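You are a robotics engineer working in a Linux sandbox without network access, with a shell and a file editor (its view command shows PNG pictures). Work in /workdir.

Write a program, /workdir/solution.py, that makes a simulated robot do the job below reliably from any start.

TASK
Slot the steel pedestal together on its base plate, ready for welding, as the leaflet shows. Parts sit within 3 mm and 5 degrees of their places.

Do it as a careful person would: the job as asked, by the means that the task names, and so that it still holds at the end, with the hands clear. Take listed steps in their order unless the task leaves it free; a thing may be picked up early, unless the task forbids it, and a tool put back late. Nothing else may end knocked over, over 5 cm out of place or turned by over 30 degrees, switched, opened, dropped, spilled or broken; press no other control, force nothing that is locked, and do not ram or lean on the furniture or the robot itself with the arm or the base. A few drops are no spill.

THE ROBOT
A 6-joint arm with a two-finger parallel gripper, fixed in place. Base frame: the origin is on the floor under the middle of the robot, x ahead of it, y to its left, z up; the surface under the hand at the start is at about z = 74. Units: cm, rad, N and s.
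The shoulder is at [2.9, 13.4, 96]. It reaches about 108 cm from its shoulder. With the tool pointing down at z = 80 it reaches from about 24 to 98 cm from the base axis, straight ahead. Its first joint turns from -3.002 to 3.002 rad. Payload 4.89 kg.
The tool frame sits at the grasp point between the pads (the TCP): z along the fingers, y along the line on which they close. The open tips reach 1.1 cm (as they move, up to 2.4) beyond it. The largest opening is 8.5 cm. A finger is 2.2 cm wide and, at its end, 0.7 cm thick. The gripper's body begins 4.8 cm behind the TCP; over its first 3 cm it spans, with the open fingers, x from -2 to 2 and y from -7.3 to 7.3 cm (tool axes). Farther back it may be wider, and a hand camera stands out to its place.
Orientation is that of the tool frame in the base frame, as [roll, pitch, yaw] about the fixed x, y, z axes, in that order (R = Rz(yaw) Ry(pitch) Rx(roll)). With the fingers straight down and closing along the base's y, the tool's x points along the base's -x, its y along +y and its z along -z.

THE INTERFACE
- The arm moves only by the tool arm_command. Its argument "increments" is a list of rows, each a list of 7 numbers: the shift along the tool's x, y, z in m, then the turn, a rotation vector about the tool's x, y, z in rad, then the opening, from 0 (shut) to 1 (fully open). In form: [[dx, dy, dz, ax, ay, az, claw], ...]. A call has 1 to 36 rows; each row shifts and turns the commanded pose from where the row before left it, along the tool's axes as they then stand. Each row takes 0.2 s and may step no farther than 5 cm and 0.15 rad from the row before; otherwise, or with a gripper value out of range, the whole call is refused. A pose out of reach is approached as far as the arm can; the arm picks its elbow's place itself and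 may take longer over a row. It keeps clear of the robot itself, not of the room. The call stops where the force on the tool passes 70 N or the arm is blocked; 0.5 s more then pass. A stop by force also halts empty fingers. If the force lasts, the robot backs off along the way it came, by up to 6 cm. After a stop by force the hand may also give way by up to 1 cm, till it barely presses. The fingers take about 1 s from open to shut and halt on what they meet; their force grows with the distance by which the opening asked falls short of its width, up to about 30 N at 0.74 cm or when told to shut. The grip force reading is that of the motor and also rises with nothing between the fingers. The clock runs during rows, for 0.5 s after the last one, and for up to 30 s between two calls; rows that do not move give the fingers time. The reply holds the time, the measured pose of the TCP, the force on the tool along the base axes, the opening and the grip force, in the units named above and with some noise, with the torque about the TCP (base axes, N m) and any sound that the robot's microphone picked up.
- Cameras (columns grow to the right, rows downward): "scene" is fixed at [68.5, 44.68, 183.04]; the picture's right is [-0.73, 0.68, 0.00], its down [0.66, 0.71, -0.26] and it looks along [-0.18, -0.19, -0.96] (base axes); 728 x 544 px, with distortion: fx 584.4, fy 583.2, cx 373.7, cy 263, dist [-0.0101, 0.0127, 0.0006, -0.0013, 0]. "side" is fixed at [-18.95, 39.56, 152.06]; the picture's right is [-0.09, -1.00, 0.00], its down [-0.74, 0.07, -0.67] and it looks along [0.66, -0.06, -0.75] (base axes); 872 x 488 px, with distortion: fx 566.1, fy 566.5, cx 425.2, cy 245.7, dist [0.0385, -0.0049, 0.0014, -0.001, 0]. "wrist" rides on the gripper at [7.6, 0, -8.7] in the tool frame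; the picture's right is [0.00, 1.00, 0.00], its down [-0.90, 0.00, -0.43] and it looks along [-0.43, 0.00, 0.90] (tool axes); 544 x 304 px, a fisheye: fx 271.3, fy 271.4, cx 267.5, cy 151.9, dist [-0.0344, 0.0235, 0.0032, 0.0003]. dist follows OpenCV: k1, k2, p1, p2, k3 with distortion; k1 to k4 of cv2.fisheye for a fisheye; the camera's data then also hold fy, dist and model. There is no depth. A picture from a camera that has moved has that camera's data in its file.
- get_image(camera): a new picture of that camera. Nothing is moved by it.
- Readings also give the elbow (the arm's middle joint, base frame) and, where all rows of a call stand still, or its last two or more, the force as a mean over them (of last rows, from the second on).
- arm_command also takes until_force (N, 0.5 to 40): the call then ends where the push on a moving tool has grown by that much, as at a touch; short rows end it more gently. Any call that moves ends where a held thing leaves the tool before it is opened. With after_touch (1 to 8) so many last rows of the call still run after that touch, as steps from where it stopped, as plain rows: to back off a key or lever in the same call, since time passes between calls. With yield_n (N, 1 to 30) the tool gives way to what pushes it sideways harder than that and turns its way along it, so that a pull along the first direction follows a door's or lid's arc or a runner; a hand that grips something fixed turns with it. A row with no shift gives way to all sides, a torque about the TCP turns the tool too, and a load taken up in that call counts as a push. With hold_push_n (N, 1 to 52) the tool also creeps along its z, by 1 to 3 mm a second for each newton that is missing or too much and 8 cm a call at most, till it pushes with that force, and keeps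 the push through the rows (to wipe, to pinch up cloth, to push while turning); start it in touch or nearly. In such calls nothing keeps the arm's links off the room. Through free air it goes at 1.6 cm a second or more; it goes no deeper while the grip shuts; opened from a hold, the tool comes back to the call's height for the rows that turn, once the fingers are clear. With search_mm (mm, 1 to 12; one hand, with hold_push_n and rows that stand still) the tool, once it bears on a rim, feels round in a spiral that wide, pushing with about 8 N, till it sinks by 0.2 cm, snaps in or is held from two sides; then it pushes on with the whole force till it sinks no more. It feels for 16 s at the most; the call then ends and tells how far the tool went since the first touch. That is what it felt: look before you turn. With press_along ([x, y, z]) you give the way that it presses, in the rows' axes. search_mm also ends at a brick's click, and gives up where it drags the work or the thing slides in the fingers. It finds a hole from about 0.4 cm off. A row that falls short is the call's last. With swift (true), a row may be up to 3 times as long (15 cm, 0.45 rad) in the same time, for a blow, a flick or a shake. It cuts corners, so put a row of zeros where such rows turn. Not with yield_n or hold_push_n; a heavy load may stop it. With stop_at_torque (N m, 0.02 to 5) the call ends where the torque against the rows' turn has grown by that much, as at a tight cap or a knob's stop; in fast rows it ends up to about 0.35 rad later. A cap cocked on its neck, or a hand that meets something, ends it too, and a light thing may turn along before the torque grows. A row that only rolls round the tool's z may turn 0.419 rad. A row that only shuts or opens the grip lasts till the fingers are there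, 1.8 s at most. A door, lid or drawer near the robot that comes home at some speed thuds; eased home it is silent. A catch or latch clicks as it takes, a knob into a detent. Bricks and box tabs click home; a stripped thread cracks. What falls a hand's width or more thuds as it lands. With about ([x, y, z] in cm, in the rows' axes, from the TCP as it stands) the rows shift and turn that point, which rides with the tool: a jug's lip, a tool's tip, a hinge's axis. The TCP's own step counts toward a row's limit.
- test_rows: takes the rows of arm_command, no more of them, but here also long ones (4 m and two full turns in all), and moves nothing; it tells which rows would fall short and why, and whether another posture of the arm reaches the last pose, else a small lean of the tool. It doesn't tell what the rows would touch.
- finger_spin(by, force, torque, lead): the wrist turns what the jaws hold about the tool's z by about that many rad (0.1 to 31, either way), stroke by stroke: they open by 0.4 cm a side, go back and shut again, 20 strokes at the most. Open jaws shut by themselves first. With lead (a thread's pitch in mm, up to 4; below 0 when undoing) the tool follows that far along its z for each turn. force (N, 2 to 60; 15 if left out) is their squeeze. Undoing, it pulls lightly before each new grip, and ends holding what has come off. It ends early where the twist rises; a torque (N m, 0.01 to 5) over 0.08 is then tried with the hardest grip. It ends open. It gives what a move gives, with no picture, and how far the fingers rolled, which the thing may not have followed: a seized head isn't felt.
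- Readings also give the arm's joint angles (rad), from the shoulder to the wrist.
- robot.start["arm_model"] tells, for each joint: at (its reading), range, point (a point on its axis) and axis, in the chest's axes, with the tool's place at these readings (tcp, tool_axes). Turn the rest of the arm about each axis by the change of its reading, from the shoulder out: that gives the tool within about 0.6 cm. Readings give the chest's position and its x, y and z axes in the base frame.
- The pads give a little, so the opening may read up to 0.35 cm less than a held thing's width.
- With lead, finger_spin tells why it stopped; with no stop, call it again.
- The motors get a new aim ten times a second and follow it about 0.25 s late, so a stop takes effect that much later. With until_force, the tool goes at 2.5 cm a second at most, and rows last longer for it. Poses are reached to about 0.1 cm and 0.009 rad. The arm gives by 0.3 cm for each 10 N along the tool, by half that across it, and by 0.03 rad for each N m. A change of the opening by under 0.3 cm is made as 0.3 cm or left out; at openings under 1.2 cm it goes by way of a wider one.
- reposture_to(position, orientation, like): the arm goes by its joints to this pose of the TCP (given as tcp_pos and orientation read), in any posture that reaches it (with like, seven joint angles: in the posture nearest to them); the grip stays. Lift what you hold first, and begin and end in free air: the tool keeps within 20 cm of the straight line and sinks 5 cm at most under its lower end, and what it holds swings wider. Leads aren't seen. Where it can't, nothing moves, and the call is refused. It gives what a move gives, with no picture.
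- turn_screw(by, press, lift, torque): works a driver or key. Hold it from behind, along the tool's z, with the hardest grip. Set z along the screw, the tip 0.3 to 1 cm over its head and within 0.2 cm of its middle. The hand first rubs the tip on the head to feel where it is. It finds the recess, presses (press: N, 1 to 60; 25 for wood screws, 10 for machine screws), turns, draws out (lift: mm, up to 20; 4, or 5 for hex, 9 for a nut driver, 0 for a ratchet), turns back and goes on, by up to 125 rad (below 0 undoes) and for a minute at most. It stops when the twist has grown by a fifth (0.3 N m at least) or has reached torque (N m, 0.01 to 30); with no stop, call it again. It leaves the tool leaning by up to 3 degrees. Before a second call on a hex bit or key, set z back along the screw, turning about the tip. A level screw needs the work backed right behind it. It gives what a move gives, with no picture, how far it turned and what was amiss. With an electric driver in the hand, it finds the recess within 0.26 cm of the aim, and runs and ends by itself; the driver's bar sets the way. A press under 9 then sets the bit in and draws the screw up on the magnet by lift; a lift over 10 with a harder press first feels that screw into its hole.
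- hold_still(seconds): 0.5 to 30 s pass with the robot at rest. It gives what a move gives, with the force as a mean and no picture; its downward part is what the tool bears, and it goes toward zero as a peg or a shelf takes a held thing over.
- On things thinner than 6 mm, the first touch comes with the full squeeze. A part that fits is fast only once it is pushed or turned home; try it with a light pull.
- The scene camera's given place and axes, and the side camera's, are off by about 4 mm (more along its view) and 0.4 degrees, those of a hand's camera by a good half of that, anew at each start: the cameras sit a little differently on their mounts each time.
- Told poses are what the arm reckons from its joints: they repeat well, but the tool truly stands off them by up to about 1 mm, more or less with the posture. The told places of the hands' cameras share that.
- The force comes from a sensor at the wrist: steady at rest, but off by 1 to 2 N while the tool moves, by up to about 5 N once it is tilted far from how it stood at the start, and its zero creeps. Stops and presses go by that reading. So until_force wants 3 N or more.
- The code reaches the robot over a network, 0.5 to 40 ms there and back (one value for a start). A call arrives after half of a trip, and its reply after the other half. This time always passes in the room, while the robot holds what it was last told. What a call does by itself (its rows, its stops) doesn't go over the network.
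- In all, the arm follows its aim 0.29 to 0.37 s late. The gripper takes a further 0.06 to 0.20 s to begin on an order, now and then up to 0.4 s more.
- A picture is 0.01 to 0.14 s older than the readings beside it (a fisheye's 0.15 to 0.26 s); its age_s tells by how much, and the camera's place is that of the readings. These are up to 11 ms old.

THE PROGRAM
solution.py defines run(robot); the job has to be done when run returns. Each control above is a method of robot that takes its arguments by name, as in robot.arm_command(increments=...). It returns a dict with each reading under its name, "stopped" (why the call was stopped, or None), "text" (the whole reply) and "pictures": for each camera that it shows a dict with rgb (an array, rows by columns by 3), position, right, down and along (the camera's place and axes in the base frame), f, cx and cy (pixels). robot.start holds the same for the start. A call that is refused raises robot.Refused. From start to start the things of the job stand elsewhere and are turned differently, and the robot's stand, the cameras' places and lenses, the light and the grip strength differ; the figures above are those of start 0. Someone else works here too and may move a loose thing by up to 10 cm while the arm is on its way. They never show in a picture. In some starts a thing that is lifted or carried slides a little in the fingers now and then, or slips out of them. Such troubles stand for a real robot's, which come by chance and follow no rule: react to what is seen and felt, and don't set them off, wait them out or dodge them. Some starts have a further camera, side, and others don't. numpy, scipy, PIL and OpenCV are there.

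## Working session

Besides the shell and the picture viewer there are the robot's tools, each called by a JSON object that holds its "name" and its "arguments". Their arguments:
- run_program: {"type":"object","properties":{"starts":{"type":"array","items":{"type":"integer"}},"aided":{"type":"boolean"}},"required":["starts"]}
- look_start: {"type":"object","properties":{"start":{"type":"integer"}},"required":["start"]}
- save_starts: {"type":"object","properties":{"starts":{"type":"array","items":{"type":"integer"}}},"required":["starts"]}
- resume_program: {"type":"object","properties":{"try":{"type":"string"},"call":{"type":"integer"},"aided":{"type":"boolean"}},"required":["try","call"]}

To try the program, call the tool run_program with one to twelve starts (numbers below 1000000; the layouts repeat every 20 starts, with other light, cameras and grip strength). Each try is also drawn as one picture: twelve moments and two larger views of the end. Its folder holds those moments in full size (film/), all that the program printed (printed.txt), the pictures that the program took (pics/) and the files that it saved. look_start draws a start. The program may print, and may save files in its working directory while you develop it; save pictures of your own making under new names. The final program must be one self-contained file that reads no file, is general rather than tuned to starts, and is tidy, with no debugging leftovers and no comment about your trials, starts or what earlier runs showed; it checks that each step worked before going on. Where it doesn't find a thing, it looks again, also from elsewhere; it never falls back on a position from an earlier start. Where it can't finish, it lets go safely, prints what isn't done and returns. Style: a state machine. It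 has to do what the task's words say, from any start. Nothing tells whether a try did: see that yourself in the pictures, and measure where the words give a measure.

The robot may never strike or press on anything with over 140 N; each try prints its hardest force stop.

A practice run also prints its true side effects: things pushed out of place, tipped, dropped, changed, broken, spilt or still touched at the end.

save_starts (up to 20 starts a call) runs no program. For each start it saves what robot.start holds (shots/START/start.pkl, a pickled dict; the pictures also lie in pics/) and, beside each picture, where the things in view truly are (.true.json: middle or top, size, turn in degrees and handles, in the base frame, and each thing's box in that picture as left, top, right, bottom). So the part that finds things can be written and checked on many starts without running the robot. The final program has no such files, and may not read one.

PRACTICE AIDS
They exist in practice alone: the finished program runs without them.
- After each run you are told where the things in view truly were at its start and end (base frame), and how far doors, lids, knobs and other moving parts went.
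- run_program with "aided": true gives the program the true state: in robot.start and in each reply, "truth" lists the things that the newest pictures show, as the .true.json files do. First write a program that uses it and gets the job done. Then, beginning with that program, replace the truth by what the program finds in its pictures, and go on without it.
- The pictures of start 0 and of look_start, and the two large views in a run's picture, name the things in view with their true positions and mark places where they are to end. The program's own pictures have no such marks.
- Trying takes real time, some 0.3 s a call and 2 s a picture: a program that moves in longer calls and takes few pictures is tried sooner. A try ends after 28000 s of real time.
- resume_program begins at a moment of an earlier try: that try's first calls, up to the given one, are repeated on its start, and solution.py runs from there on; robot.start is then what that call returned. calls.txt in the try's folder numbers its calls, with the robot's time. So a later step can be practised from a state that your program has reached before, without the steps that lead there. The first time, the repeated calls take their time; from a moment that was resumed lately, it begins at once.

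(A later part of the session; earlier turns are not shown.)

{"name": "run_program", "arguments": {"starts": [20,21,22,23,24,25,26,27,28,29,30,31], "aided": true}}

```text
start 20: the program ran to its end; ended at 847 s after 508 calls; force stops 0; side effects: none; picture: runs/019_start20/film.png
truly, at the start (base frame, cm): long web middle [31.1, 60.8, 77.7], turned -45.0 degrees; long web middle [27.6, 57.3, 77.7], turned -45.0 degrees; cross rib middle [68.2, 23.7, 76.9], turned -45.0 degrees; cross rib middle [64.7, 20.2, 76.9], turned -45.0 degrees; cross rib middle [61.2, 16.6, 76.9], turned -45.0 degrees; end plate middle [19.1, 55.9, 77.4], turned -45.0 degrees; end plate middle [26.2, 48.8, 77.4], turned -45.0 degrees; slotted top plate middle [59.0, 7.4, 76.6], turned -45.0 degrees; wide bush middle [40.1, 27.2, 75.2], turned -39.0 degrees; wide bush middle [86.4, 7.1, 75.2], turned -88.0 degrees; lifting lug middle [15.2, 50.6, 76.8], turned -45.0 degrees; lifting lug middle [20.9, 44.9, 76.8], turned -45.0 degrees; corner boss middle [71.1, 5.9, 75.7], turned 56.0 degrees; corner boss middle [80.8, 6.1, 75.2], turned -143.0 degrees; corner boss middle [85.6, 30.2, 75.2], turned 44.0 degrees; corner boss middle [50.5, 5.0, 75.2], turned -39.0 degrees
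truly, at the end (base frame, cm): long web middle [44.5, 34.7, 77.3], turned -45.0 degrees; long web middle [47.4, 37.5, 77.3], turned -45.0 degrees; cross rib middle [42.0, 40.0, 77.5], turned 45.0 degrees; cross rib middle [46.0, 36.1, 77.5], turned 45.0 degrees; cross rib middle [49.8, 32.2, 77.5], turned 45.0 degrees; end plate middle [51.5, 30.6, 77.0], turned -135.0 degrees; end plate middle [40.5, 41.5, 77.0], turned -135.0 degrees; slotted top plate middle [46.0, 36.1, 80.2], turned -45.0 degrees; wide bush middle [48.0, 34.1, 80.8], turned -36.0 degrees; wide bush middle [44.0, 38.0, 80.8], turned -51.0 degrees; lifting lug middle [50.9, 31.1, 81.9], turned -135.0 degrees; lifting lug middle [41.0, 41.0, 81.9], turned -135.0 degrees; corner boss middle [42.3, 47.0, 75.3], turned 136.0 degrees; corner boss middle [35.0, 39.6, 75.3], turned -125.0 degrees; corner boss middle [56.9, 32.4, 75.3], turned 50.0 degrees; corner boss middle [49.6, 25.1, 75.3], turned 48.0 degrees
END real 1024 s; calls 508 pics 105 left []

start 21: the program ran to its end; ended at 2506 s after 1584 calls; force stops 0; side effects: none; picture: runs/019_start21/film.png
truly, at the start (base frame, cm): long web middle [31.1, 67.9, 77.7], turned -45.0 degrees; long web middle [27.6, 64.4, 77.7], turned -45.0 degrees; cross rib middle [68.2, 30.8, 76.9], turned -45.0 degrees; cross rib middle [64.7, 27.2, 76.9], turned -45.0 degrees; cross rib middle [61.2, 23.7, 76.9], turned -45.0 degrees; end plate middle [19.1, 62.9, 77.4], turned -45.0 degrees; end plate middle [26.2, 55.9, 77.4], turned -45.0 degrees; slotted top plate middle [59.0, 14.5, 76.6], turned -45.0 degrees; wide bush middle [86.4, 31.6, 75.2], turned -49.0 degrees; wide bush middle [84.5, 24.7, 75.2], turned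 63.0 degrees; lifting lug middle [15.2, 57.6, 76.8], turned -45.0 degrees; lifting lug middle [20.8, 52.0, 76.8], turned -45.0 degrees; corner boss middle [62.8, 37.1, 75.2], turned -129.0 degrees; corner boss middle [56.0, 6.9, 75.2], turned 64.0 degrees; corner boss middle [70.1, 46.6, 75.2], turned -121.0 degrees; corner boss middle [76.3, 5.5, 75.2], turned 17.0 degrees
truly, at the end (base frame, cm): long web middle [36.2, 33.2, 77.2], turned -45.0 degrees; long web middle [47.4, 44.6, 77.3], turned -45.0 degrees; cross rib middle [68.2, 30.8, 76.9], turned -45.0 degrees; cross rib middle [64.7, 27.2, 76.9], turned -45.0 degrees; cross rib middle [61.2, 23.7, 76.9], turned -45.0 degrees; end plate middle [19.1, 62.9, 77.4], turned -45.0 degrees; end plate middle [26.2, 55.9, 77.4], turned -45.0 degrees; slotted top plate middle [59.0, 14.5, 76.6], turned -45.0 degrees; wide bush middle [86.4, 31.6, 75.2], turned -49.0 degrees; wide bush middle [84.5, 24.7, 75.2], turned 63.0 degrees; lifting lug middle [15.2, 57.6, 76.8], turned -45.0 degrees; lifting lug middle [20.8, 52.0, 76.8], turned -45.0 degrees; corner boss middle [62.8, 37.1, 75.2], turned -129.0 degrees; corner boss middle [56.0, 6.9, 75.2], turned 64.0 degrees; corner boss middle [70.1, 46.6, 75.2], turned -121.0 degrees; corner boss middle [76.3, 5.5, 75.2], turned 17.0 degrees
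END real 2406 s; calls 1584 pics 110 left ['long web', 'cross rib', 'cross rib', 'cross rib', 'end plate', 'end plate', 'top plate

start 22: the program ran to its end; ended at 797 s after 486 calls; force stops 0; side effects: none; picture: runs/019_start22/film.png
truly, at the start (base frame, cm): long web middle [31.1, 60.8, 77.7], turned -45.0 degrees; long web middle [27.6, 57.3, 77.7], turned -45.0 degrees; cross rib middle [68.2, 23.7, 76.9], turned -45.0 degrees; cross rib middle [64.7, 20.2, 76.9], turned -45.0 degrees; cross rib middle [61.2, 16.6, 76.9], turned -45.0 degrees; end plate middle [19.1, 55.9, 77.4], turned -45.0 degrees; end plate middle [26.2, 48.8, 77.4], turned -45.0 degrees; slotted top plate middle [59.0, 7.4, 76.6], turned -45.0 degrees; wide bush middle [52.0, 49.1, 75.2], turned 174.0 degrees; wide bush middle [82.2, 30.6, 75.2], turned -117.0 degrees; lifting lug middle [15.2, 50.6, 76.8], turned -45.0 degrees; lifting lug middle [20.9, 44.9, 76.8], turned -45.0 degrees; corner boss middle [39.4, 25.8, 75.2], turned -24.0 degrees; corner boss middle [84.3, 11.5, 75.2], turned 65.0 degrees; corner boss middle [53.7, 2.0, 75.2], turned -159.0 degrees; corner boss middle [69.5, 31.7, 75.2], turned -105.0 degrees
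truly, at the end (base frame, cm): long web middle [44.5, 34.7, 77.3], turned -45.0 degrees; long web middle [47.4, 37.5, 77.3], turned -45.0 degrees; cross rib middle [42.1, 40.0, 77.5], turned 45.0 degrees; cross rib middle [46.0, 36.1, 77.5], turned 45.0 degrees; cross rib middle [49.8, 32.2, 77.5], turned 45.0 degrees; end plate middle [51.5, 30.6, 77.0], turned -135.0 degrees; end plate middle [40.5, 41.6, 77.0], turned -135.0 degrees; slotted top plate middle [45.9, 36.1, 80.2], turned -45.0 degrees; wide bush middle [47.9, 34.2, 80.8], turned 174.0 degrees; wide bush middle [44.0, 38.1, 80.8], turned -99.0 degrees; lifting lug middle [50.9, 31.2, 81.9], turned -135.0 degrees; lifting lug middle [41.0, 41.0, 81.9], turned -135.0 degrees; corner boss middle [57.0, 32.5, 75.3], turned -31.0 degrees; corner boss middle [35.0, 39.7, 75.3], turned 80.0 degrees; corner boss middle [49.6, 25.1, 75.3], turned -85.0 degrees; corner boss middle [42.4, 47.1, 75.3], turned -50.0 degrees
END real 976 s; calls 486 pics 101 left []

start 23: the program ran to its end; ended at 732 s after 439 calls; force stops 0; side effects: none; picture: runs/019_start23/film.png
truly, at the start (base frame, cm): long web middle [31.1, 67.9, 77.7], turned -45.0 degrees; long web middle [27.6, 64.3, 77.7], turned -45.0 degrees; cross rib middle [68.2, 30.8, 76.9], turned -45.0 degrees; cross rib middle [64.7, 27.2, 76.9], turned -45.0 degrees; cross rib middle [61.2, 23.7, 76.9], turned -45.0 degrees; end plate middle [19.1, 62.9, 77.4], turned -45.0 degrees; end plate middle [26.2, 55.9, 77.4], turned -45.0 degrees; slotted top plate middle [59.0, 14.5, 76.6], turned -45.0 degrees; wide bush middle [46.4, 26.5, 75.2], turned 55.0 degrees; wide bush middle [91.8, 19.3, 75.2], turned 125.0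 degrees; lifting lug middle [15.2, 57.6, 76.8], turned -45.0 degrees; lifting lug middle [20.9, 52.0, 76.8], turned -45.0 degrees; corner boss middle [83.8, 30.1, 75.2], turned 40.0 degrees; corner boss middle [87.3, 27.5, 75.2], turned 75.0 degrees; corner boss middle [78.2, 42.6, 75.2], turned 54.0 degrees; corner boss middle [69.3, 3.0, 75.2], turned 110.0 degrees
truly, at the end (base frame, cm): long web middle [44.6, 41.7, 77.3], turned -45.0 degrees; long web middle [47.4, 44.5, 77.3], turned -45.0 degrees; cross rib middle [42.1, 47.0, 77.5], turned 45.0 degrees; cross rib middle [46.0, 43.1, 77.5], turned 45.0 degrees; cross rib middle [49.9, 39.2, 77.5], turned 45.0 degrees; end plate middle [51.5, 37.7, 77.0], turned -135.0 degrees; end plate middle [40.5, 48.6, 77.0], turned -135.0 degrees; slotted top plate middle [46.0, 43.1, 80.2], turned -45.0 degrees; wide bush middle [44.1, 45.0, 80.8], turned 75.0 degrees; wide bush middle [48.0, 41.2, 80.8], turned 153.0 degrees; lifting lug middle [50.9, 38.2, 81.9], turned -135.0 degrees; lifting lug middle [41.1, 48.1, 81.9], turned -135.0 degrees; corner boss middle [49.6, 32.2, 75.3], turned 107.0 degrees; corner boss middle [42.4, 54.1, 75.3], turned 142.0 degrees; corner boss middle [56.9, 39.5, 75.3], turned 64.0 degrees; corner boss middle [35.0, 46.7, 75.3], turned 137.0 degrees
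END real 891 s; calls 439 pics 90 left []

start 24: the program ran to its end; ended at 1152 s after 676 calls; force stops 0; side effects: none; picture: runs/019_start24/film.png
truly, at the start (base frame, cm): long web middle [31.1, 75.0, 77.7], turned -45.0 degrees; long web middle [27.6, 71.4, 77.7], turned -45.0 degrees; cross rib middle [68.2, 37.8, 76.9], turned -45.0 degrees; cross rib middle [64.7, 34.3, 76.9], turned -45.0 degrees; cross rib middle [61.2, 30.8, 76.9], turned -45.0 degrees; end plate middle [19.1, 70.0, 77.4], turned -45.0 degrees; end plate middle [26.2, 62.9, 77.4], turned -45.0 degrees; slotted top plate middle [59.0, 21.6, 76.6], turned -45.0 degrees; wide bush middle [56.1, 11.5, 75.2], turned 18.0 degrees; wide bush middle [41.7, 30.4, 75.2], turned -35.0 degrees; lifting lug middle [15.2, 64.7, 76.8], turned -45.0 degrees; lifting lug middle [20.8, 59.0, 76.8], turned -45.0 degrees; corner boss middle [70.2, 6.8, 75.2], turned 51.0 degrees; corner boss middle [88.1, 39.3, 75.2], turned -145.0 degrees; corner boss middle [45.9, 26.5, 75.2], turned -1.0 degrees; corner boss middle [43.7, 37.4, 75.2], turned 92.0 degrees
truly, at the end (base frame, cm): long web middle [47.4, 51.6, 77.3], turned -45.0 degrees; long web middle [44.6, 48.8, 77.3], turned -45.0 degrees; cross rib middle [42.1, 54.1, 77.5], turned 45.0 degrees; cross rib middle [46.0, 50.2, 77.5], turned 45.0 degrees; cross rib middle [49.9, 46.3, 77.5], turned 45.0 degrees; end plate middle [51.4, 44.7, 77.0], turned -135.0 degrees; end plate middle [40.4, 55.7, 77.0], turned -135.0 degrees; slotted top plate middle [46.0, 50.2, 80.2], turned -45.0 degrees; wide bush middle [47.9, 48.3, 80.8], turned 59.0 degrees; wide bush middle [44.1, 52.2, 80.8], turned -13.0 degrees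; lifting lug middle [50.9, 45.3, 81.9], turned -135.0 degrees; lifting lug middle [41.1, 55.2, 81.9], turned -135.0 degrees; corner boss middle [42.4, 61.2, 75.3], turned 130.0 degrees; corner boss middle [49.6, 39.2, 75.3], turned -91.0 degrees; corner boss middle [35.0, 53.8, 75.3], turned 0.0 degrees; corner boss middle [56.9, 46.6, 75.3], turned 81.0 degrees
END real 1304 s; calls 676 pics 106 left []

start 25: the program ran to its end; ended at 834 s after 490 calls; force stops 0; side effects: none; picture: runs/019_start25/film.png
truly, at the start (base frame, cm): long web middle [38.2, 60.8, 77.7], turned -45.0 degrees; long web middle [34.6, 57.3, 77.7], turned -45.0 degrees; cross rib middle [75.3, 23.7, 76.9], turned -45.0 degrees; cross rib middle [71.8, 20.2, 76.9], turned -45.0 degrees; cross rib middle [68.2, 16.6, 76.9], turned -45.0 degrees; end plate middle [26.2, 55.9, 77.4], turned -45.0 degrees; end plate middle [33.2, 48.8, 77.4], turned -45.0 degrees; slotted top plate middle [66.1, 7.4, 76.6], turned -45.0 degrees; wide bush middle [80.5, 27.2, 75.2], turned -40.0 degrees; wide bush middle [54.1, 8.4, 75.2], turned -90.0 degrees; lifting lug middle [22.3, 50.6, 76.8], turned -45.0 degrees; lifting lug middle [27.9, 44.9, 76.8], turned -45.0 degrees; corner boss middle [92.9, 15.3, 75.2], turned -144.0 degrees; corner boss middle [62.8, 1.9, 75.2], turned 26.0 degrees; corner boss middle [88.7, 20.9, 75.2], turned -19.0 degrees; corner boss middle [78.9, -0.7, 75.2], turned -141.0 degrees
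truly, at the end (base frame, cm): long web middle [51.6, 34.6, 77.3], turned -45.0 degrees; long web middle [54.5, 37.5, 77.3], turned -45.0 degrees; cross rib middle [49.2, 39.9, 77.5], turned 45.0 degrees; cross rib middle [53.1, 36.0, 77.5], turned 45.0 degrees; cross rib middle [57.0, 32.1, 77.5], turned 45.0 degrees; end plate middle [58.5, 30.6, 77.0], turned -135.0 degrees; end plate middle [47.5, 41.6, 77.0], turned -135.0 degrees; slotted top plate middle [53.1, 36.0, 80.2], turned -45.0 degrees; wide bush middle [51.1, 38.0, 80.8], turned -26.0 degrees; wide bush middle [55.0, 34.1, 80.8], turned -61.0 degrees; lifting lug middle [58.0, 31.1, 81.9], turned -135.0 degrees; lifting lug middle [48.1, 41.0, 81.9], turned -135.0 degrees; corner boss middle [42.0, 39.6, 75.3], turned -126.0 degrees; corner boss middle [49.4, 47.1, 75.3], turned 67.0 degrees; corner boss middle [64.0, 32.4, 75.3], turned -9.0 degrees; corner boss middle [56.6, 25.1, 75.3], turned -50.0 degrees
END real 996 s; calls 490 pics 92 left []

start 26: the program ran to its end; ended at 1089 s after 630 calls; force stops 0; side effects: none; picture: runs/019_start26/film.png
truly, at the start (base frame, cm): long web middle [31.1, 60.8, 77.7], turned -45.0 degrees; long web middle [27.6, 57.3, 77.7], turned -45.0 degrees; cross rib middle [68.2, 23.7, 76.9], turned -45.0 degrees; cross rib middle [64.7, 20.2, 76.9], turned -45.0 degrees; cross rib middle [61.2, 16.6, 76.9], turned -45.0 degrees; end plate middle [19.1, 55.9, 77.4], turned -45.0 degrees; end plate middle [26.2, 48.8, 77.4], turned -45.0 degrees; slotted top plate middle [59.0, 7.4, 76.6], turned -45.0 degrees; wide bush middle [80.5, 2.2, 75.2], turned 57.0 degrees; wide bush middle [70.5, 30.3, 75.2], turned -144.0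 degrees; lifting lug middle [15.2, 50.6, 76.8], turned -45.0 degrees; lifting lug middle [20.9, 44.9, 76.8], turned -45.0 degrees; corner boss middle [77.2, 30.3, 75.2], turned -113.0 degrees; corner boss middle [81.6, 20.4, 75.2], turned 40.0 degrees; corner boss middle [55.4, 25.0, 75.2], turned -33.0 degrees; corner boss middle [82.0, -3.2, 75.2], turned 33.0 degrees
truly, at the end (base frame, cm): long web middle [44.6, 34.7, 77.3], turned -45.0 degrees; long web middle [47.4, 37.5, 77.3], turned -45.0 degrees; cross rib middle [42.1, 40.0, 77.5], turned 45.0 degrees; cross rib middle [46.0, 36.1, 77.5], turned 45.0 degrees; cross rib middle [49.9, 32.2, 77.5], turned -135.0 degrees; end plate middle [51.5, 30.5, 77.0], turned -135.0 degrees; end plate middle [40.5, 41.6, 77.0], turned -135.0 degrees; slotted top plate middle [45.9, 36.1, 80.2], turned -45.0 degrees; wide bush middle [47.9, 34.2, 80.8], turned 72.0 degrees; wide bush middle [44.0, 38.1, 80.8], turned -124.0 degrees; lifting lug middle [50.9, 31.2, 81.9], turned -135.0 degrees; lifting lug middle [41.0, 41.1, 81.9], turned -135.0 degrees; corner boss middle [42.4, 47.0, 75.3], turned -57.0 degrees; corner boss middle [35.0, 39.7, 75.3], turned 54.0 degrees; corner boss middle [49.5, 25.1, 75.3], turned -84.0 degrees; corner boss middle [56.9, 32.5, 75.3], turned 17.0 degrees
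END real 1187 s; calls 630 pics 139 left []

start 27: the program ran to its end; ended at 864 s after 514 calls; force stops 0; side effects: none; picture: runs/019_start27/film.png
truly, at the start (base frame, cm): long web middle [34.6, 57.3, 77.7], turned -45.0 degrees; long web middle [31.1, 53.7, 77.7], turned -45.0 degrees; cross rib middle [71.8, 20.2, 76.9], turned -45.0 degrees; cross rib middle [68.2, 16.6, 76.9], turned -45.0 degrees; cross rib middle [64.7, 13.1, 76.9], turned -45.0 degrees; end plate middle [22.6, 52.3, 77.4], turned -45.0 degrees; end plate middle [29.7, 45.3, 77.4], turned -45.0 degrees; slotted top plate middle [62.6, 3.9, 76.6], turned -45.0 degrees; wide bush middle [84.6, 5.2, 75.2], turned 136.0 degrees; wide bush middle [37.3, 24.3, 75.2], turned -55.0 degrees; lifting lug middle [18.7, 47.0, 76.8], turned -45.0 degrees; lifting lug middle [24.4, 41.4, 76.8], turned -45.0 degrees; corner boss middle [84.7, 22.1, 75.2], turned -147.0 degrees; corner boss middle [88.7, 0.0, 75.2], turned 146.0 degrees; corner boss middle [46.4, 11.8, 75.2], turned -7.0 degrees; corner boss middle [46.0, 20.3, 75.2], turned -55.0 degrees
truly, at the end (base frame, cm): long web middle [48.1, 31.2, 77.3], turned -45.0 degrees; long web middle [50.9, 34.0, 77.3], turned -45.0 degrees; cross rib middle [45.6, 36.5, 77.5], turned 45.0 degrees; cross rib middle [49.5, 32.6, 77.5], turned 45.0 degrees; cross rib middle [53.4, 28.7, 77.5], turned 45.0 degrees; end plate middle [55.0, 27.0, 77.0], turned -135.0 degrees; end plate middle [44.0, 38.0, 77.0], turned -135.0 degrees; slotted top plate middle [49.5, 32.5, 80.2], turned -45.0 degrees; wide bush middle [51.5, 30.6, 80.8], turned 166.0 degrees; wide bush middle [47.6, 34.5, 80.8], turned -45.0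 degrees; lifting lug middle [54.4, 27.5, 81.9], turned -135.0 degrees; lifting lug middle [44.5, 37.5, 81.9], turned -135.0 degrees; corner boss middle [53.1, 21.6, 75.3], turned -80.0 degrees; corner boss middle [60.5, 28.9, 75.3], turned 176.0 degrees; corner boss middle [45.9, 43.5, 75.3], turned 66.0 degrees; corner boss middle [38.5, 36.2, 75.3], turned -55.0 degrees
END real 1027 s; calls 514 pics 117 left []

start 28: the program ran to its end; ended at 871 s after 525 calls; force stops 0; side effects: none; picture: runs/019_start28/film.png
truly, at the start (base frame, cm): long web middle [27.6, 71.4, 77.7], turned -45.0 degrees; long web middle [24.0, 67.9, 77.7], turned -45.0 degrees; cross rib middle [64.7, 34.3, 76.9], turned -45.0 degrees; cross rib middle [61.2, 30.8, 76.9], turned -45.0 degrees; cross rib middle [57.6, 27.2, 76.9], turned -45.0 degrees; end plate middle [15.5, 66.5, 77.4], turned -45.0 degrees; end plate middle [22.6, 59.4, 77.4], turned -45.0 degrees; slotted top plate middle [55.5, 18.0, 76.6], turned -45.0 degrees; wide bush middle [84.9, 16.8, 75.2], turned 92.0 degrees; wide bush middle [68.7, 37.0, 75.2], turned -24.0 degrees; lifting lug middle [11.7, 61.2, 76.8], turned -45.0 degrees; lifting lug middle [17.3, 55.5, 76.8], turned -45.0 degrees; corner boss middle [63.6, 47.0, 75.2], turned 98.0 degrees; corner boss middle [42.6, 21.9, 75.2], turned 92.0 degrees; corner boss middle [67.0, 8.3, 75.2], turned -118.0 degrees; corner boss middle [77.8, 31.1, 75.2], turned -131.0 degrees
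truly, at the end (base frame, cm): long web middle [41.0, 45.2, 77.3], turned -45.0 degrees; long web middle [43.8, 48.1, 77.3], turned -45.0 degrees; cross rib middle [38.5, 50.6, 77.5], turned 45.0 degrees; cross rib middle [42.4, 46.6, 77.5], turned 45.0 degrees; cross rib middle [46.3, 42.8, 77.5], turned 45.0 degrees; end plate middle [47.9, 41.1, 77.0], turned -135.0 degrees; end plate middle [36.9, 52.1, 77.0], turned -135.0 degrees; slotted top plate middle [42.4, 46.7, 80.2], turned -45.0 degrees; wide bush middle [44.4, 44.8, 80.8], turned -156.0 degrees; wide bush middle [40.5, 48.7, 80.8], turned -5.0 degrees; lifting lug middle [47.4, 41.7, 81.9], turned -135.0 degrees; lifting lug middle [37.5, 51.6, 81.9], turned -135.0 degrees; corner boss middle [31.4, 50.2, 75.3], turned 121.0 degrees; corner boss middle [46.0, 35.8, 75.3], turned 142.0 degrees; corner boss middle [53.3, 43.0, 75.3], turned -97.0 degrees; corner boss middle [38.8, 57.7, 75.3], turned -72.0 degrees
END real 1030 s; calls 525 pics 114 left []

start 29: the program ran to its end; ended at 770 s after 442 calls; force stops 0; side effects: none; picture: runs/019_start29/film.png
truly, at the start (base frame, cm): long web middle [41.7, 71.4, 77.7], turned -45.0 degrees; long web middle [38.2, 67.9, 77.7], turned -45.0 degrees; cross rib middle [78.8, 34.3, 76.9], turned -45.0 degrees; cross rib middle [75.3, 30.8, 76.9], turned -45.0 degrees; cross rib middle [71.8, 27.2, 76.9], turned -45.0 degrees; end plate middle [29.7, 66.5, 77.4], turned -45.0 degrees; end plate middle [36.8, 59.4, 77.4], turned -45.0 degrees; slotted top plate middle [69.6, 18.0, 76.6], turned -45.0 degrees; wide bush middle [80.8, 41.4, 75.2], turned -162.0 degrees; wide bush middle [91.3, 43.9, 75.2], turned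 -61.0 degrees; lifting lug middle [25.8, 61.2, 76.8], turned -45.0 degrees; lifting lug middle [31.5, 55.5, 76.8], turned -45.0 degrees; corner boss middle [87.9, 11.6, 75.2], turned -46.0 degrees; corner boss middle [65.4, 34.9, 75.2], turned 75.0 degrees; corner boss middle [46.0, 40.8, 75.2], turned -162.0 degrees; corner boss middle [65.6, 11.3, 75.2], turned -23.0 degrees
truly, at the end (base frame, cm): long web middle [55.1, 45.3, 77.3], turned -45.0 degrees; long web middle [58.0, 48.1, 77.3], turned -45.0 degrees; cross rib middle [52.7, 50.6, 77.5], turned 45.0 degrees; cross rib middle [56.6, 46.7, 77.5], turned 45.0 degrees; cross rib middle [60.5, 42.8, 77.5], turned 45.0 degrees; end plate middle [62.1, 41.2, 77.0], turned -135.0 degrees; end plate middle [51.1, 52.2, 77.0], turned -135.0 degrees; slotted top plate middle [56.5, 46.7, 80.2], turned -45.0 degrees; wide bush middle [54.6, 48.6, 80.8], turned -142.0 degrees; wide bush middle [58.5, 44.7, 80.8], turned -55.0 degrees; lifting lug middle [61.5, 41.8, 81.9], turned -135.0 degrees; lifting lug middle [51.6, 51.7, 81.9], turned -135.0 degrees; corner boss middle [45.6, 50.2, 75.3], turned -26.0 degrees; corner boss middle [53.0, 57.6, 75.3], turned 165.0 degrees; corner boss middle [67.6, 43.1, 75.3], turned 178.0 degrees; corner boss middle [60.2, 35.8, 75.3], turned 57.0 degrees
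END real 959 s; calls 442 pics 93 left []

start 30: the program ran to its end; ended at 883 s after 533 calls; force stops 0; side effects: none; picture: runs/019_start30/film.png
truly, at the start (base frame, cm): long web middle [20.5, 71.4, 77.7], turned -45.0 degrees; long web middle [17.0, 67.9, 77.7], turned -45.0 degrees; cross rib middle [57.6, 34.3, 76.9], turned -45.0 degrees; cross rib middle [54.1, 30.8, 76.9], turned -45.0 degrees; cross rib middle [50.6, 27.2, 76.9], turned -45.0 degrees; end plate middle [8.5, 66.5, 77.4], turned -45.0 degrees; end plate middle [15.6, 59.4, 77.4], turned -45.0 degrees; slotted top plate middle [48.4, 18.0, 76.6], turned -45.0 degrees; wide bush middle [57.4, 39.8, 75.2], turned 112.0 degrees; wide bush middle [63.4, 34.3, 75.2], turned -30.0 degrees; lifting lug middle [4.6, 61.2, 76.8], turned -45.0 degrees; lifting lug middle [10.3, 55.5, 76.8], turned -45.0 degrees; corner boss middle [73.8, 42.0, 75.2], turned 26.0 degrees; corner boss middle [70.4, 28.8, 75.2], turned 170.0 degrees; corner boss middle [60.4, 7.9, 75.2], turned -5.0 degrees; corner boss middle [45.1, 11.4, 75.2], turned 92.0 degrees
truly, at the end (base frame, cm): long web middle [34.0, 45.3, 77.3], turned -45.0 degrees; long web middle [36.8, 48.1, 77.3], turned -45.0 degrees; cross rib middle [31.5, 50.6, 77.5], turned -135.0 degrees; cross rib middle [35.4, 46.7, 77.5], turned 45.0 degrees; cross rib middle [39.3, 42.8, 77.5], turned 45.0 degrees; end plate middle [40.9, 41.2, 77.0], turned -135.0 degrees; end plate middle [29.9, 52.1, 77.0], turned -135.0 degrees; slotted top plate middle [35.4, 46.7, 80.2], turned -45.0 degrees; wide bush middle [33.5, 48.7, 80.8], turned 133.0 degrees; wide bush middle [37.4, 44.8, 80.8], turned -8.0 degrees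; lifting lug middle [40.4, 41.7, 81.9], turned -135.0 degrees; lifting lug middle [30.4, 51.6, 81.9], turned -135.0 degrees; corner boss middle [46.3, 43.0, 75.3], turned 6.0 degrees; corner boss middle [31.8, 57.6, 75.3], turned -134.0 degrees; corner boss middle [38.9, 35.7, 75.3], turned 67.0 degrees; corner boss middle [24.4, 50.3, 75.3], turned 82.0 degrees
END real 1006 s; calls 533 pics 105 left []

start 31: the program ran to its end; ended at 838 s after 498 calls; force stops 0; side effects: none; picture: runs/019_start31/film.png
truly, at the start (base frame, cm): long web middle [34.6, 64.3, 77.7], turned -45.0 degrees; long web middle [31.1, 60.8, 77.7], turned -45.0 degrees; cross rib middle [71.8, 27.2, 76.9], turned -45.0 degrees; cross rib middle [68.2, 23.7, 76.9], turned -45.0 degrees; cross rib middle [64.7, 20.2, 76.9], turned -45.0 degrees; end plate middle [22.6, 59.4, 77.4], turned -45.0 degrees; end plate middle [29.7, 52.3, 77.4], turned -45.0 degrees; slotted top plate middle [62.6, 11.0, 76.6], turned -45.0 degrees; wide bush middle [51.1, 22.2, 75.2], turned -156.0 degrees; wide bush middle [58.9, 3.3, 75.2], turned -115.0 degrees; lifting lug middle [18.7, 54.1, 76.8], turned -45.0 degrees; lifting lug middle [24.4, 48.4, 76.8], turned -45.0 degrees; corner boss middle [83.9, 8.0, 75.2], turned -53.0 degrees; corner boss middle [91.3, 16.5, 75.2], turned 132.0 degrees; corner boss middle [44.5, 28.6, 75.2], turned -124.0 degrees; corner boss middle [63.7, 31.5, 75.2], turned 110.0 degrees
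truly, at the end (base frame, cm): long web middle [48.1, 38.2, 77.3], turned -45.0 degrees; long web middle [50.9, 41.0, 77.3], turned -45.0 degrees; cross rib middle [45.7, 43.5, 77.5], turned 45.0 degrees; cross rib middle [49.5, 39.6, 77.5], turned 45.0 degrees; cross rib middle [53.4, 35.7, 77.5], turned 45.0 degrees; end plate middle [55.0, 34.1, 77.0], turned -135.0 degrees; end plate middle [44.0, 45.1, 77.0], turned -135.0 degrees; slotted top plate middle [49.5, 39.6, 80.2], turned -45.0 degrees; wide bush middle [47.6, 41.6, 80.8], turned -134.0 degrees; wide bush middle [51.5, 37.7, 80.8], turned -77.0 degrees; lifting lug middle [54.4, 34.6, 81.9], turned -135.0 degrees; lifting lug middle [44.6, 44.6, 81.9], turned -135.0 degrees; corner boss middle [53.1, 28.6, 75.3], turned 27.0 degrees; corner boss middle [38.6, 43.2, 75.3], turned 146.0 degrees; corner boss middle [60.5, 36.0, 75.3], turned -126.0 degrees; corner boss middle [45.9, 50.5, 75.3], turned 90.0 degrees
END real 1011 s; calls 498 pics 104 left []
```

```bash
cd /workdir; python3 sm.py 019 | cut -c1-200 | head -90
```

```text
##### 019_start20 w1 r1 r1 r1 p1 p1 p4[0.17,0.14] b1 b1 l1 l1 b1 b1 b1 b1 | scans 8 exam 10 base ['([0.02, -0.02], -0.0)'] maxF 5.1 left []
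  112 trouble: stopped in row 15: the held thing left the tool; the commanded pose is now the me
  118   found long web [0.1, -2.01, 3.36] [-0.0, 0.0, -0.0] err [-0.06, 0.0, -0.06] tilt 0
  119   plan  lean 0 w 0.4 to [5.5, -0.0, 3.5] roll 0.0
  146 trouble: stopped in row 5: the held thing left the tool; the commanded pose is now the mea
  152   found cross rib [24.58, -0.3, 1.6] [-0.4, -0.0, 90.0] err [0.0, -0.07, -0.0] tilt 90
  153   plan  lean 0 w 5 to [26.5, -12.8, 3.1] roll 90.0
  169   found cross rib [26.47, -12.88, 3.1] [-0.5, -0.0, 90.0] err [0.02, -0.0, -0.0] tilt 90
  170   plan scoop lean 90 w 0.4 to [0.0, -0.0, 3.5] roll 0.0
##### 019_start21 w10[0.27,-0.0] w24[-0.23,0.29]FAIL w24[-0.19,-0.02]FAIL w24(sl1.93)[-0.04,-0.52]FAIL w24[-0.38,0.24]FAIL w24[-0.28,0.21]FAIL w24[0.05,-0.25]FAIL w24(sl1.08)[-0.2,-0.29]FAIL w24[-0.11
  138 == put_aside long web call 225 t=351.4 w=0.42
  149   found long web [-0.1, -17.54, 0.2] [-0.3, 0.0, 90.0] err [-0.07, 0.01, -0.07] tilt 90
  150   plan  lean 0 w 5 to [26.5, -12.6, 3.1] roll 90.0
  166   found long web [26.5, -12.66, 3.1] [-0.3, 0.0, 90.0] err [-0.16, 0.02, -0.07] tilt 90
  167   plan scoop lean 90 w 0.4 to [-0.8, -2.01, 3.3] roll 0.0
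  215 == put_aside long web call 365 t=582.7 w=0.42
  226   found long web [-0.03, -13.99, 3.2] [-0.0, -0.0, -0.0] err [-0.14, -0.01, -0.07] tilt 0
  227   plan  lean 0 w 0.4 to [-0.8, -2.01, 3.3] roll 0.0
  263 == put_aside long web call 473 t=751.0 w=0.42
  274   found long web [-28.06, 4.42, 4.6] [0.3, -0.0, -0.0] err [-0.11, -0.04, -0.07] tilt 0
  275   plan  lean 0 w 0.4 to [-0.8, -2.01, 3.3] roll 0.0
  312 == put_aside long web call 567 t=903.0 w=0.42
  323   found long web [0.16, -13.93, 3.2] [-0.1, -0.0, -0.0] err [-0.12, 0.0, -0.07] tilt 0
  324   plan  lean 0 w 0.4 to [-1.21, -1.98, 3.3] roll 0.0
  360 == put_aside long web call 681 t=1079.7 w=0.42
  371   found long web [-28.0, 4.64, 4.6] [0.1, 0.0, -0.0] err [-0.1, -0.04, -0.07] tilt 0
  372   plan  lean 0 w 0.4 to [-1.21, -1.98, 3.3] roll 0.0
  409 == put_aside long web call 780 t=1238.4 w=0.42
  420   found long web [0.07, -13.9, 3.2] [0.5, -0.0, -0.0] err [-0.09, 0.04, -0.07] tilt 0
  421   plan  lean 0 w 0.4 to [-1.64, -1.99, 3.3] roll 0.0
  457 == put_aside long web call 901 t=1420.3 w=0.42
  468   found long web [-28.57, 4.42, 4.6] [-0.1, 0.0, -0.0] err [-0.1, 0.03, -0.07] tilt 0
  469   plan  lean 0 w 0.4 to [-1.64, -1.99, 3.3] roll 0.0
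  506 == put_aside long web call 1004 t=1579.5 w=0.42
  517   found long web [-0.02, -14.01, 3.2] [-0.2, 0.0, -0.0] err [-0.15, 0.02, -0.07] tilt 0
  518   plan  lean 0 w 0.4 to [-1.88, -1.99, 3.3] roll 0.0
  554 == put_aside long web call 1108 t=1745.4 w=0.42
  565   found long web [-28.07, 4.42, 4.6] [0.4, -0.0, -0.0] err [-0.11, -0.04, -0.07] tilt 0
  566   plan  lean 0 w 0.4 to [-1.88, -1.99, 3.3] roll 0.0
  603 == put_aside long web call 1219 t=1915.5 w=0.42
  614   found long web [0.08, -13.87, 3.2] [0.2, 0.0, -0.0] err [-0.11, 0.02, -0.07] tilt 0
  615   plan  lean 0 w 0.4 to [-2.14, -1.97, 3.3] roll 0.0
  652 == put_aside long web call 1322 t=2080.6 w=0.42
  663   found long web [-28.05, 4.42, 4.6] [0.0, -0.0, -0.0] err [-0.13, -0.04, -0.07] tilt 0
  664   plan  lean 0 w 0.4 to [-1.95, -2.02, 3.3] roll 0.0
  701 == put_aside long web call 1430 t=2245.7 w=0.42
  712   found long web [-0.02, -17.21, 0.2] [-0.1, 0.0, 90.0] err [-0.15, -0.03, -0.07] tilt 90
  713   plan  lean 0 w 5 to [26.5, -12.6, 3.1] roll 90.0
  729   found long web [26.47, -12.58, 3.1] [-0.2, -0.0, 90.0] err [-0.12, 0.08, -0.07] tilt 90
  730   plan scoop lean 90 w 0.4 to [-2.33, -1.99, 3.3] roll 0.0
  777 == put_aside long web call 1572 t=2481.3 w=0.42
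  788   found long web [0.1, -13.93, 3.2] [0.3, -0.0, -0.0] err [-0.06, 0.01, -0.07] tilt 0
##### 019_start22 w1 w1 r1 r1 r1 p1 p1 p7[-0.15,-0.02] b1 b1 l1 l1 b1 b1 b1 b1 | scans 9 exam 8 base ['([0.0, 0.01], -0.0)'] maxF 3.5 left []
##### 019_start23 w1 w1 r1 r1(sl0.5) r1 p1 p1 p2 b1 b1 l1 l1 b1 b1 b2 b1 | scans 5 exam 6 base ['([0.01, -0.01], -0.0)'] maxF 2.5 left []
##### 019_start24 w24[0.34,0.22]FAIL w1 w24[-0.24,0.41]FAIL w1 r1 r1 r1 p1 p1(sl1.05) p2 b1 b1 l1(sl0.29) l1(sl0.39) b5[-0.04,-0.11] b1 b1 b1 | scans 8 exam 9 base ['([0.02, -0.01], -0.0)'] maxF 13.3 
  114 == put_aside long web call 163 t=282.6 w=0.42
  125   found long web [0.08, -14.06, 3.2] [-0.1, 0.0, -0.0] err [-0.17, 0.13, -0.02] tilt 0
  126   plan  lean 0 w 0.4 to [0.61, -2.01, 3.3] roll 0.0
  184 == put_aside long web call 289 t=500.0 w=0.42
  195   found long web [0.09, -13.87, 3.2] [0.2, 0.0, -0.0] err [-0.11, 0.15, -0.02] tilt 0
  196   plan  lean 0 w 0.4 to [0.6, 2.01, 3.3] roll 0.0
##### 019_start25 w2 w1 r5[-0.07,-0.12] r1 r1 p1 p1 p2 b1 b1 l1 l1 b1 b3[0.01,-0.09] b1 b1 | scans 3 exam 7 base ['([-0.02, 0.03], 0.1)'] maxF 11.8 left []
  259 trouble: stopped in row 13: the held thing left the tool; the commanded pose is now the me
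  265   found wide bush [0.5, 12.23, 1.25] [0.0, -0.0, -0.0] err [0.03, -0.09, -0.15] tilt 0
  266   plan  lean 0 w 2.5 to [-2.72, 0.02, 6.85] roll 0.0
##### 019_start26 w1 w1 r1 r1 r1 p1 p3[0.08,0.18] p4[0.21,0.0] b1 b1 l1(sl1.92) l1 b1 b1 b1 b1 | scans 5 exam 19 base ['([0.01, -0.01], -0.0)'] maxF 8.7 left []
  109 trouble: stopped in row 5: the held thing left the tool; the commanded pose is now the mea
  115   found cross rib [24.45, -0.76, 1.6] [180.0, -0.0, 90.0] err [0.0, 0.08, -0.02] tilt 90
  116   plan shove lean 0 w 0 to [32.45, -0.76, 1.6] roll 90.0
  130   found cross rib [30.72, -1.57, 1.6] [-154.2, 0.0, 90.0] err [0.11, 0.05, -0.02] tilt 90
  131   plan  lean 0 w 5 to [32.5, -9.2, 3.1] roll 90.0
  147   found cross rib [32.54, -9.16, 3.1] [-180.0, -0.0, 90.0] err [-0.0, 0.01, -0.02] tilt 90
  148   plan scoop lean 90 w 0.4 to [5.5, -0.0, 3.5] roll 0.0
  300 trouble: stopped in row 13: the held thing left the tool; the commanded pose is now the me
  319   found wide bush [23.31, 4.62, 2.65] [3.0, 0.0, -180.0] err [0.01, 0.07, -0.07] tilt 180
  320   plan  lean 45 w 2.5 to [24.5, -0.5, 2.62] roll 90.0
  336   found wide bush [23.95, -0.05, 2.62] [-46.0, 0.0, 90.0] err [0.15, -0.14, -0.04] tilt 90
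  337   plan  lean 45 w 2.5 to [24.5, 4.5, 2.65] roll 0.0
  353   found wide bush [24.55, 4.44, 2.65] [-2.3, 0.0, 0.0] err [-0.03, 0.04, -0.07] tilt 0
  354   plan  lean 0 w 2.5 to [2.57, 0.01, 6.85] roll 0.0
  439 trouble: stopped in row 5: the held thing left the tool; the commanded pose is now the mea
  445   found corner boss [47.37, 1.19, 0.97] [-135.0, -0.0, 90.0] err [0.07, 0.08, 0.01] tilt 90
  446   plan  lean 45 w 2.0 to [24.5, -0.5, 2.65] roll 0.0
  462   found corner boss [24.45, -0.53, 2.65] [-0.0, 0.0, 0.0] err [0.01, 0.13, -0.07] tilt 0
  463   plan  lean 0 w 2.0 to [10.31, 5.18, 1.35] roll 0.0
##### 019_start27 w1 w1 r1 r1 r1 p2 p1 p1 b1 b1 l1 l1 b1 b1 b1 b1 | scans 12 exam 12 base [] maxF 2.3 left []
  321 trouble: the grip missed
  335   found corner boss [-2.3, -10.41, 1.25] [0.4, 0.0, -0.0] err [0.16, -0.04, -0.09] tilt 0
  336   plan  lean 0 w 2.0 to [-10.3, -5.2, 1.35] roll 0.0
  363 trouble: stopped in row 8: the held thing left the tool; the commanded pose is now the mea
```

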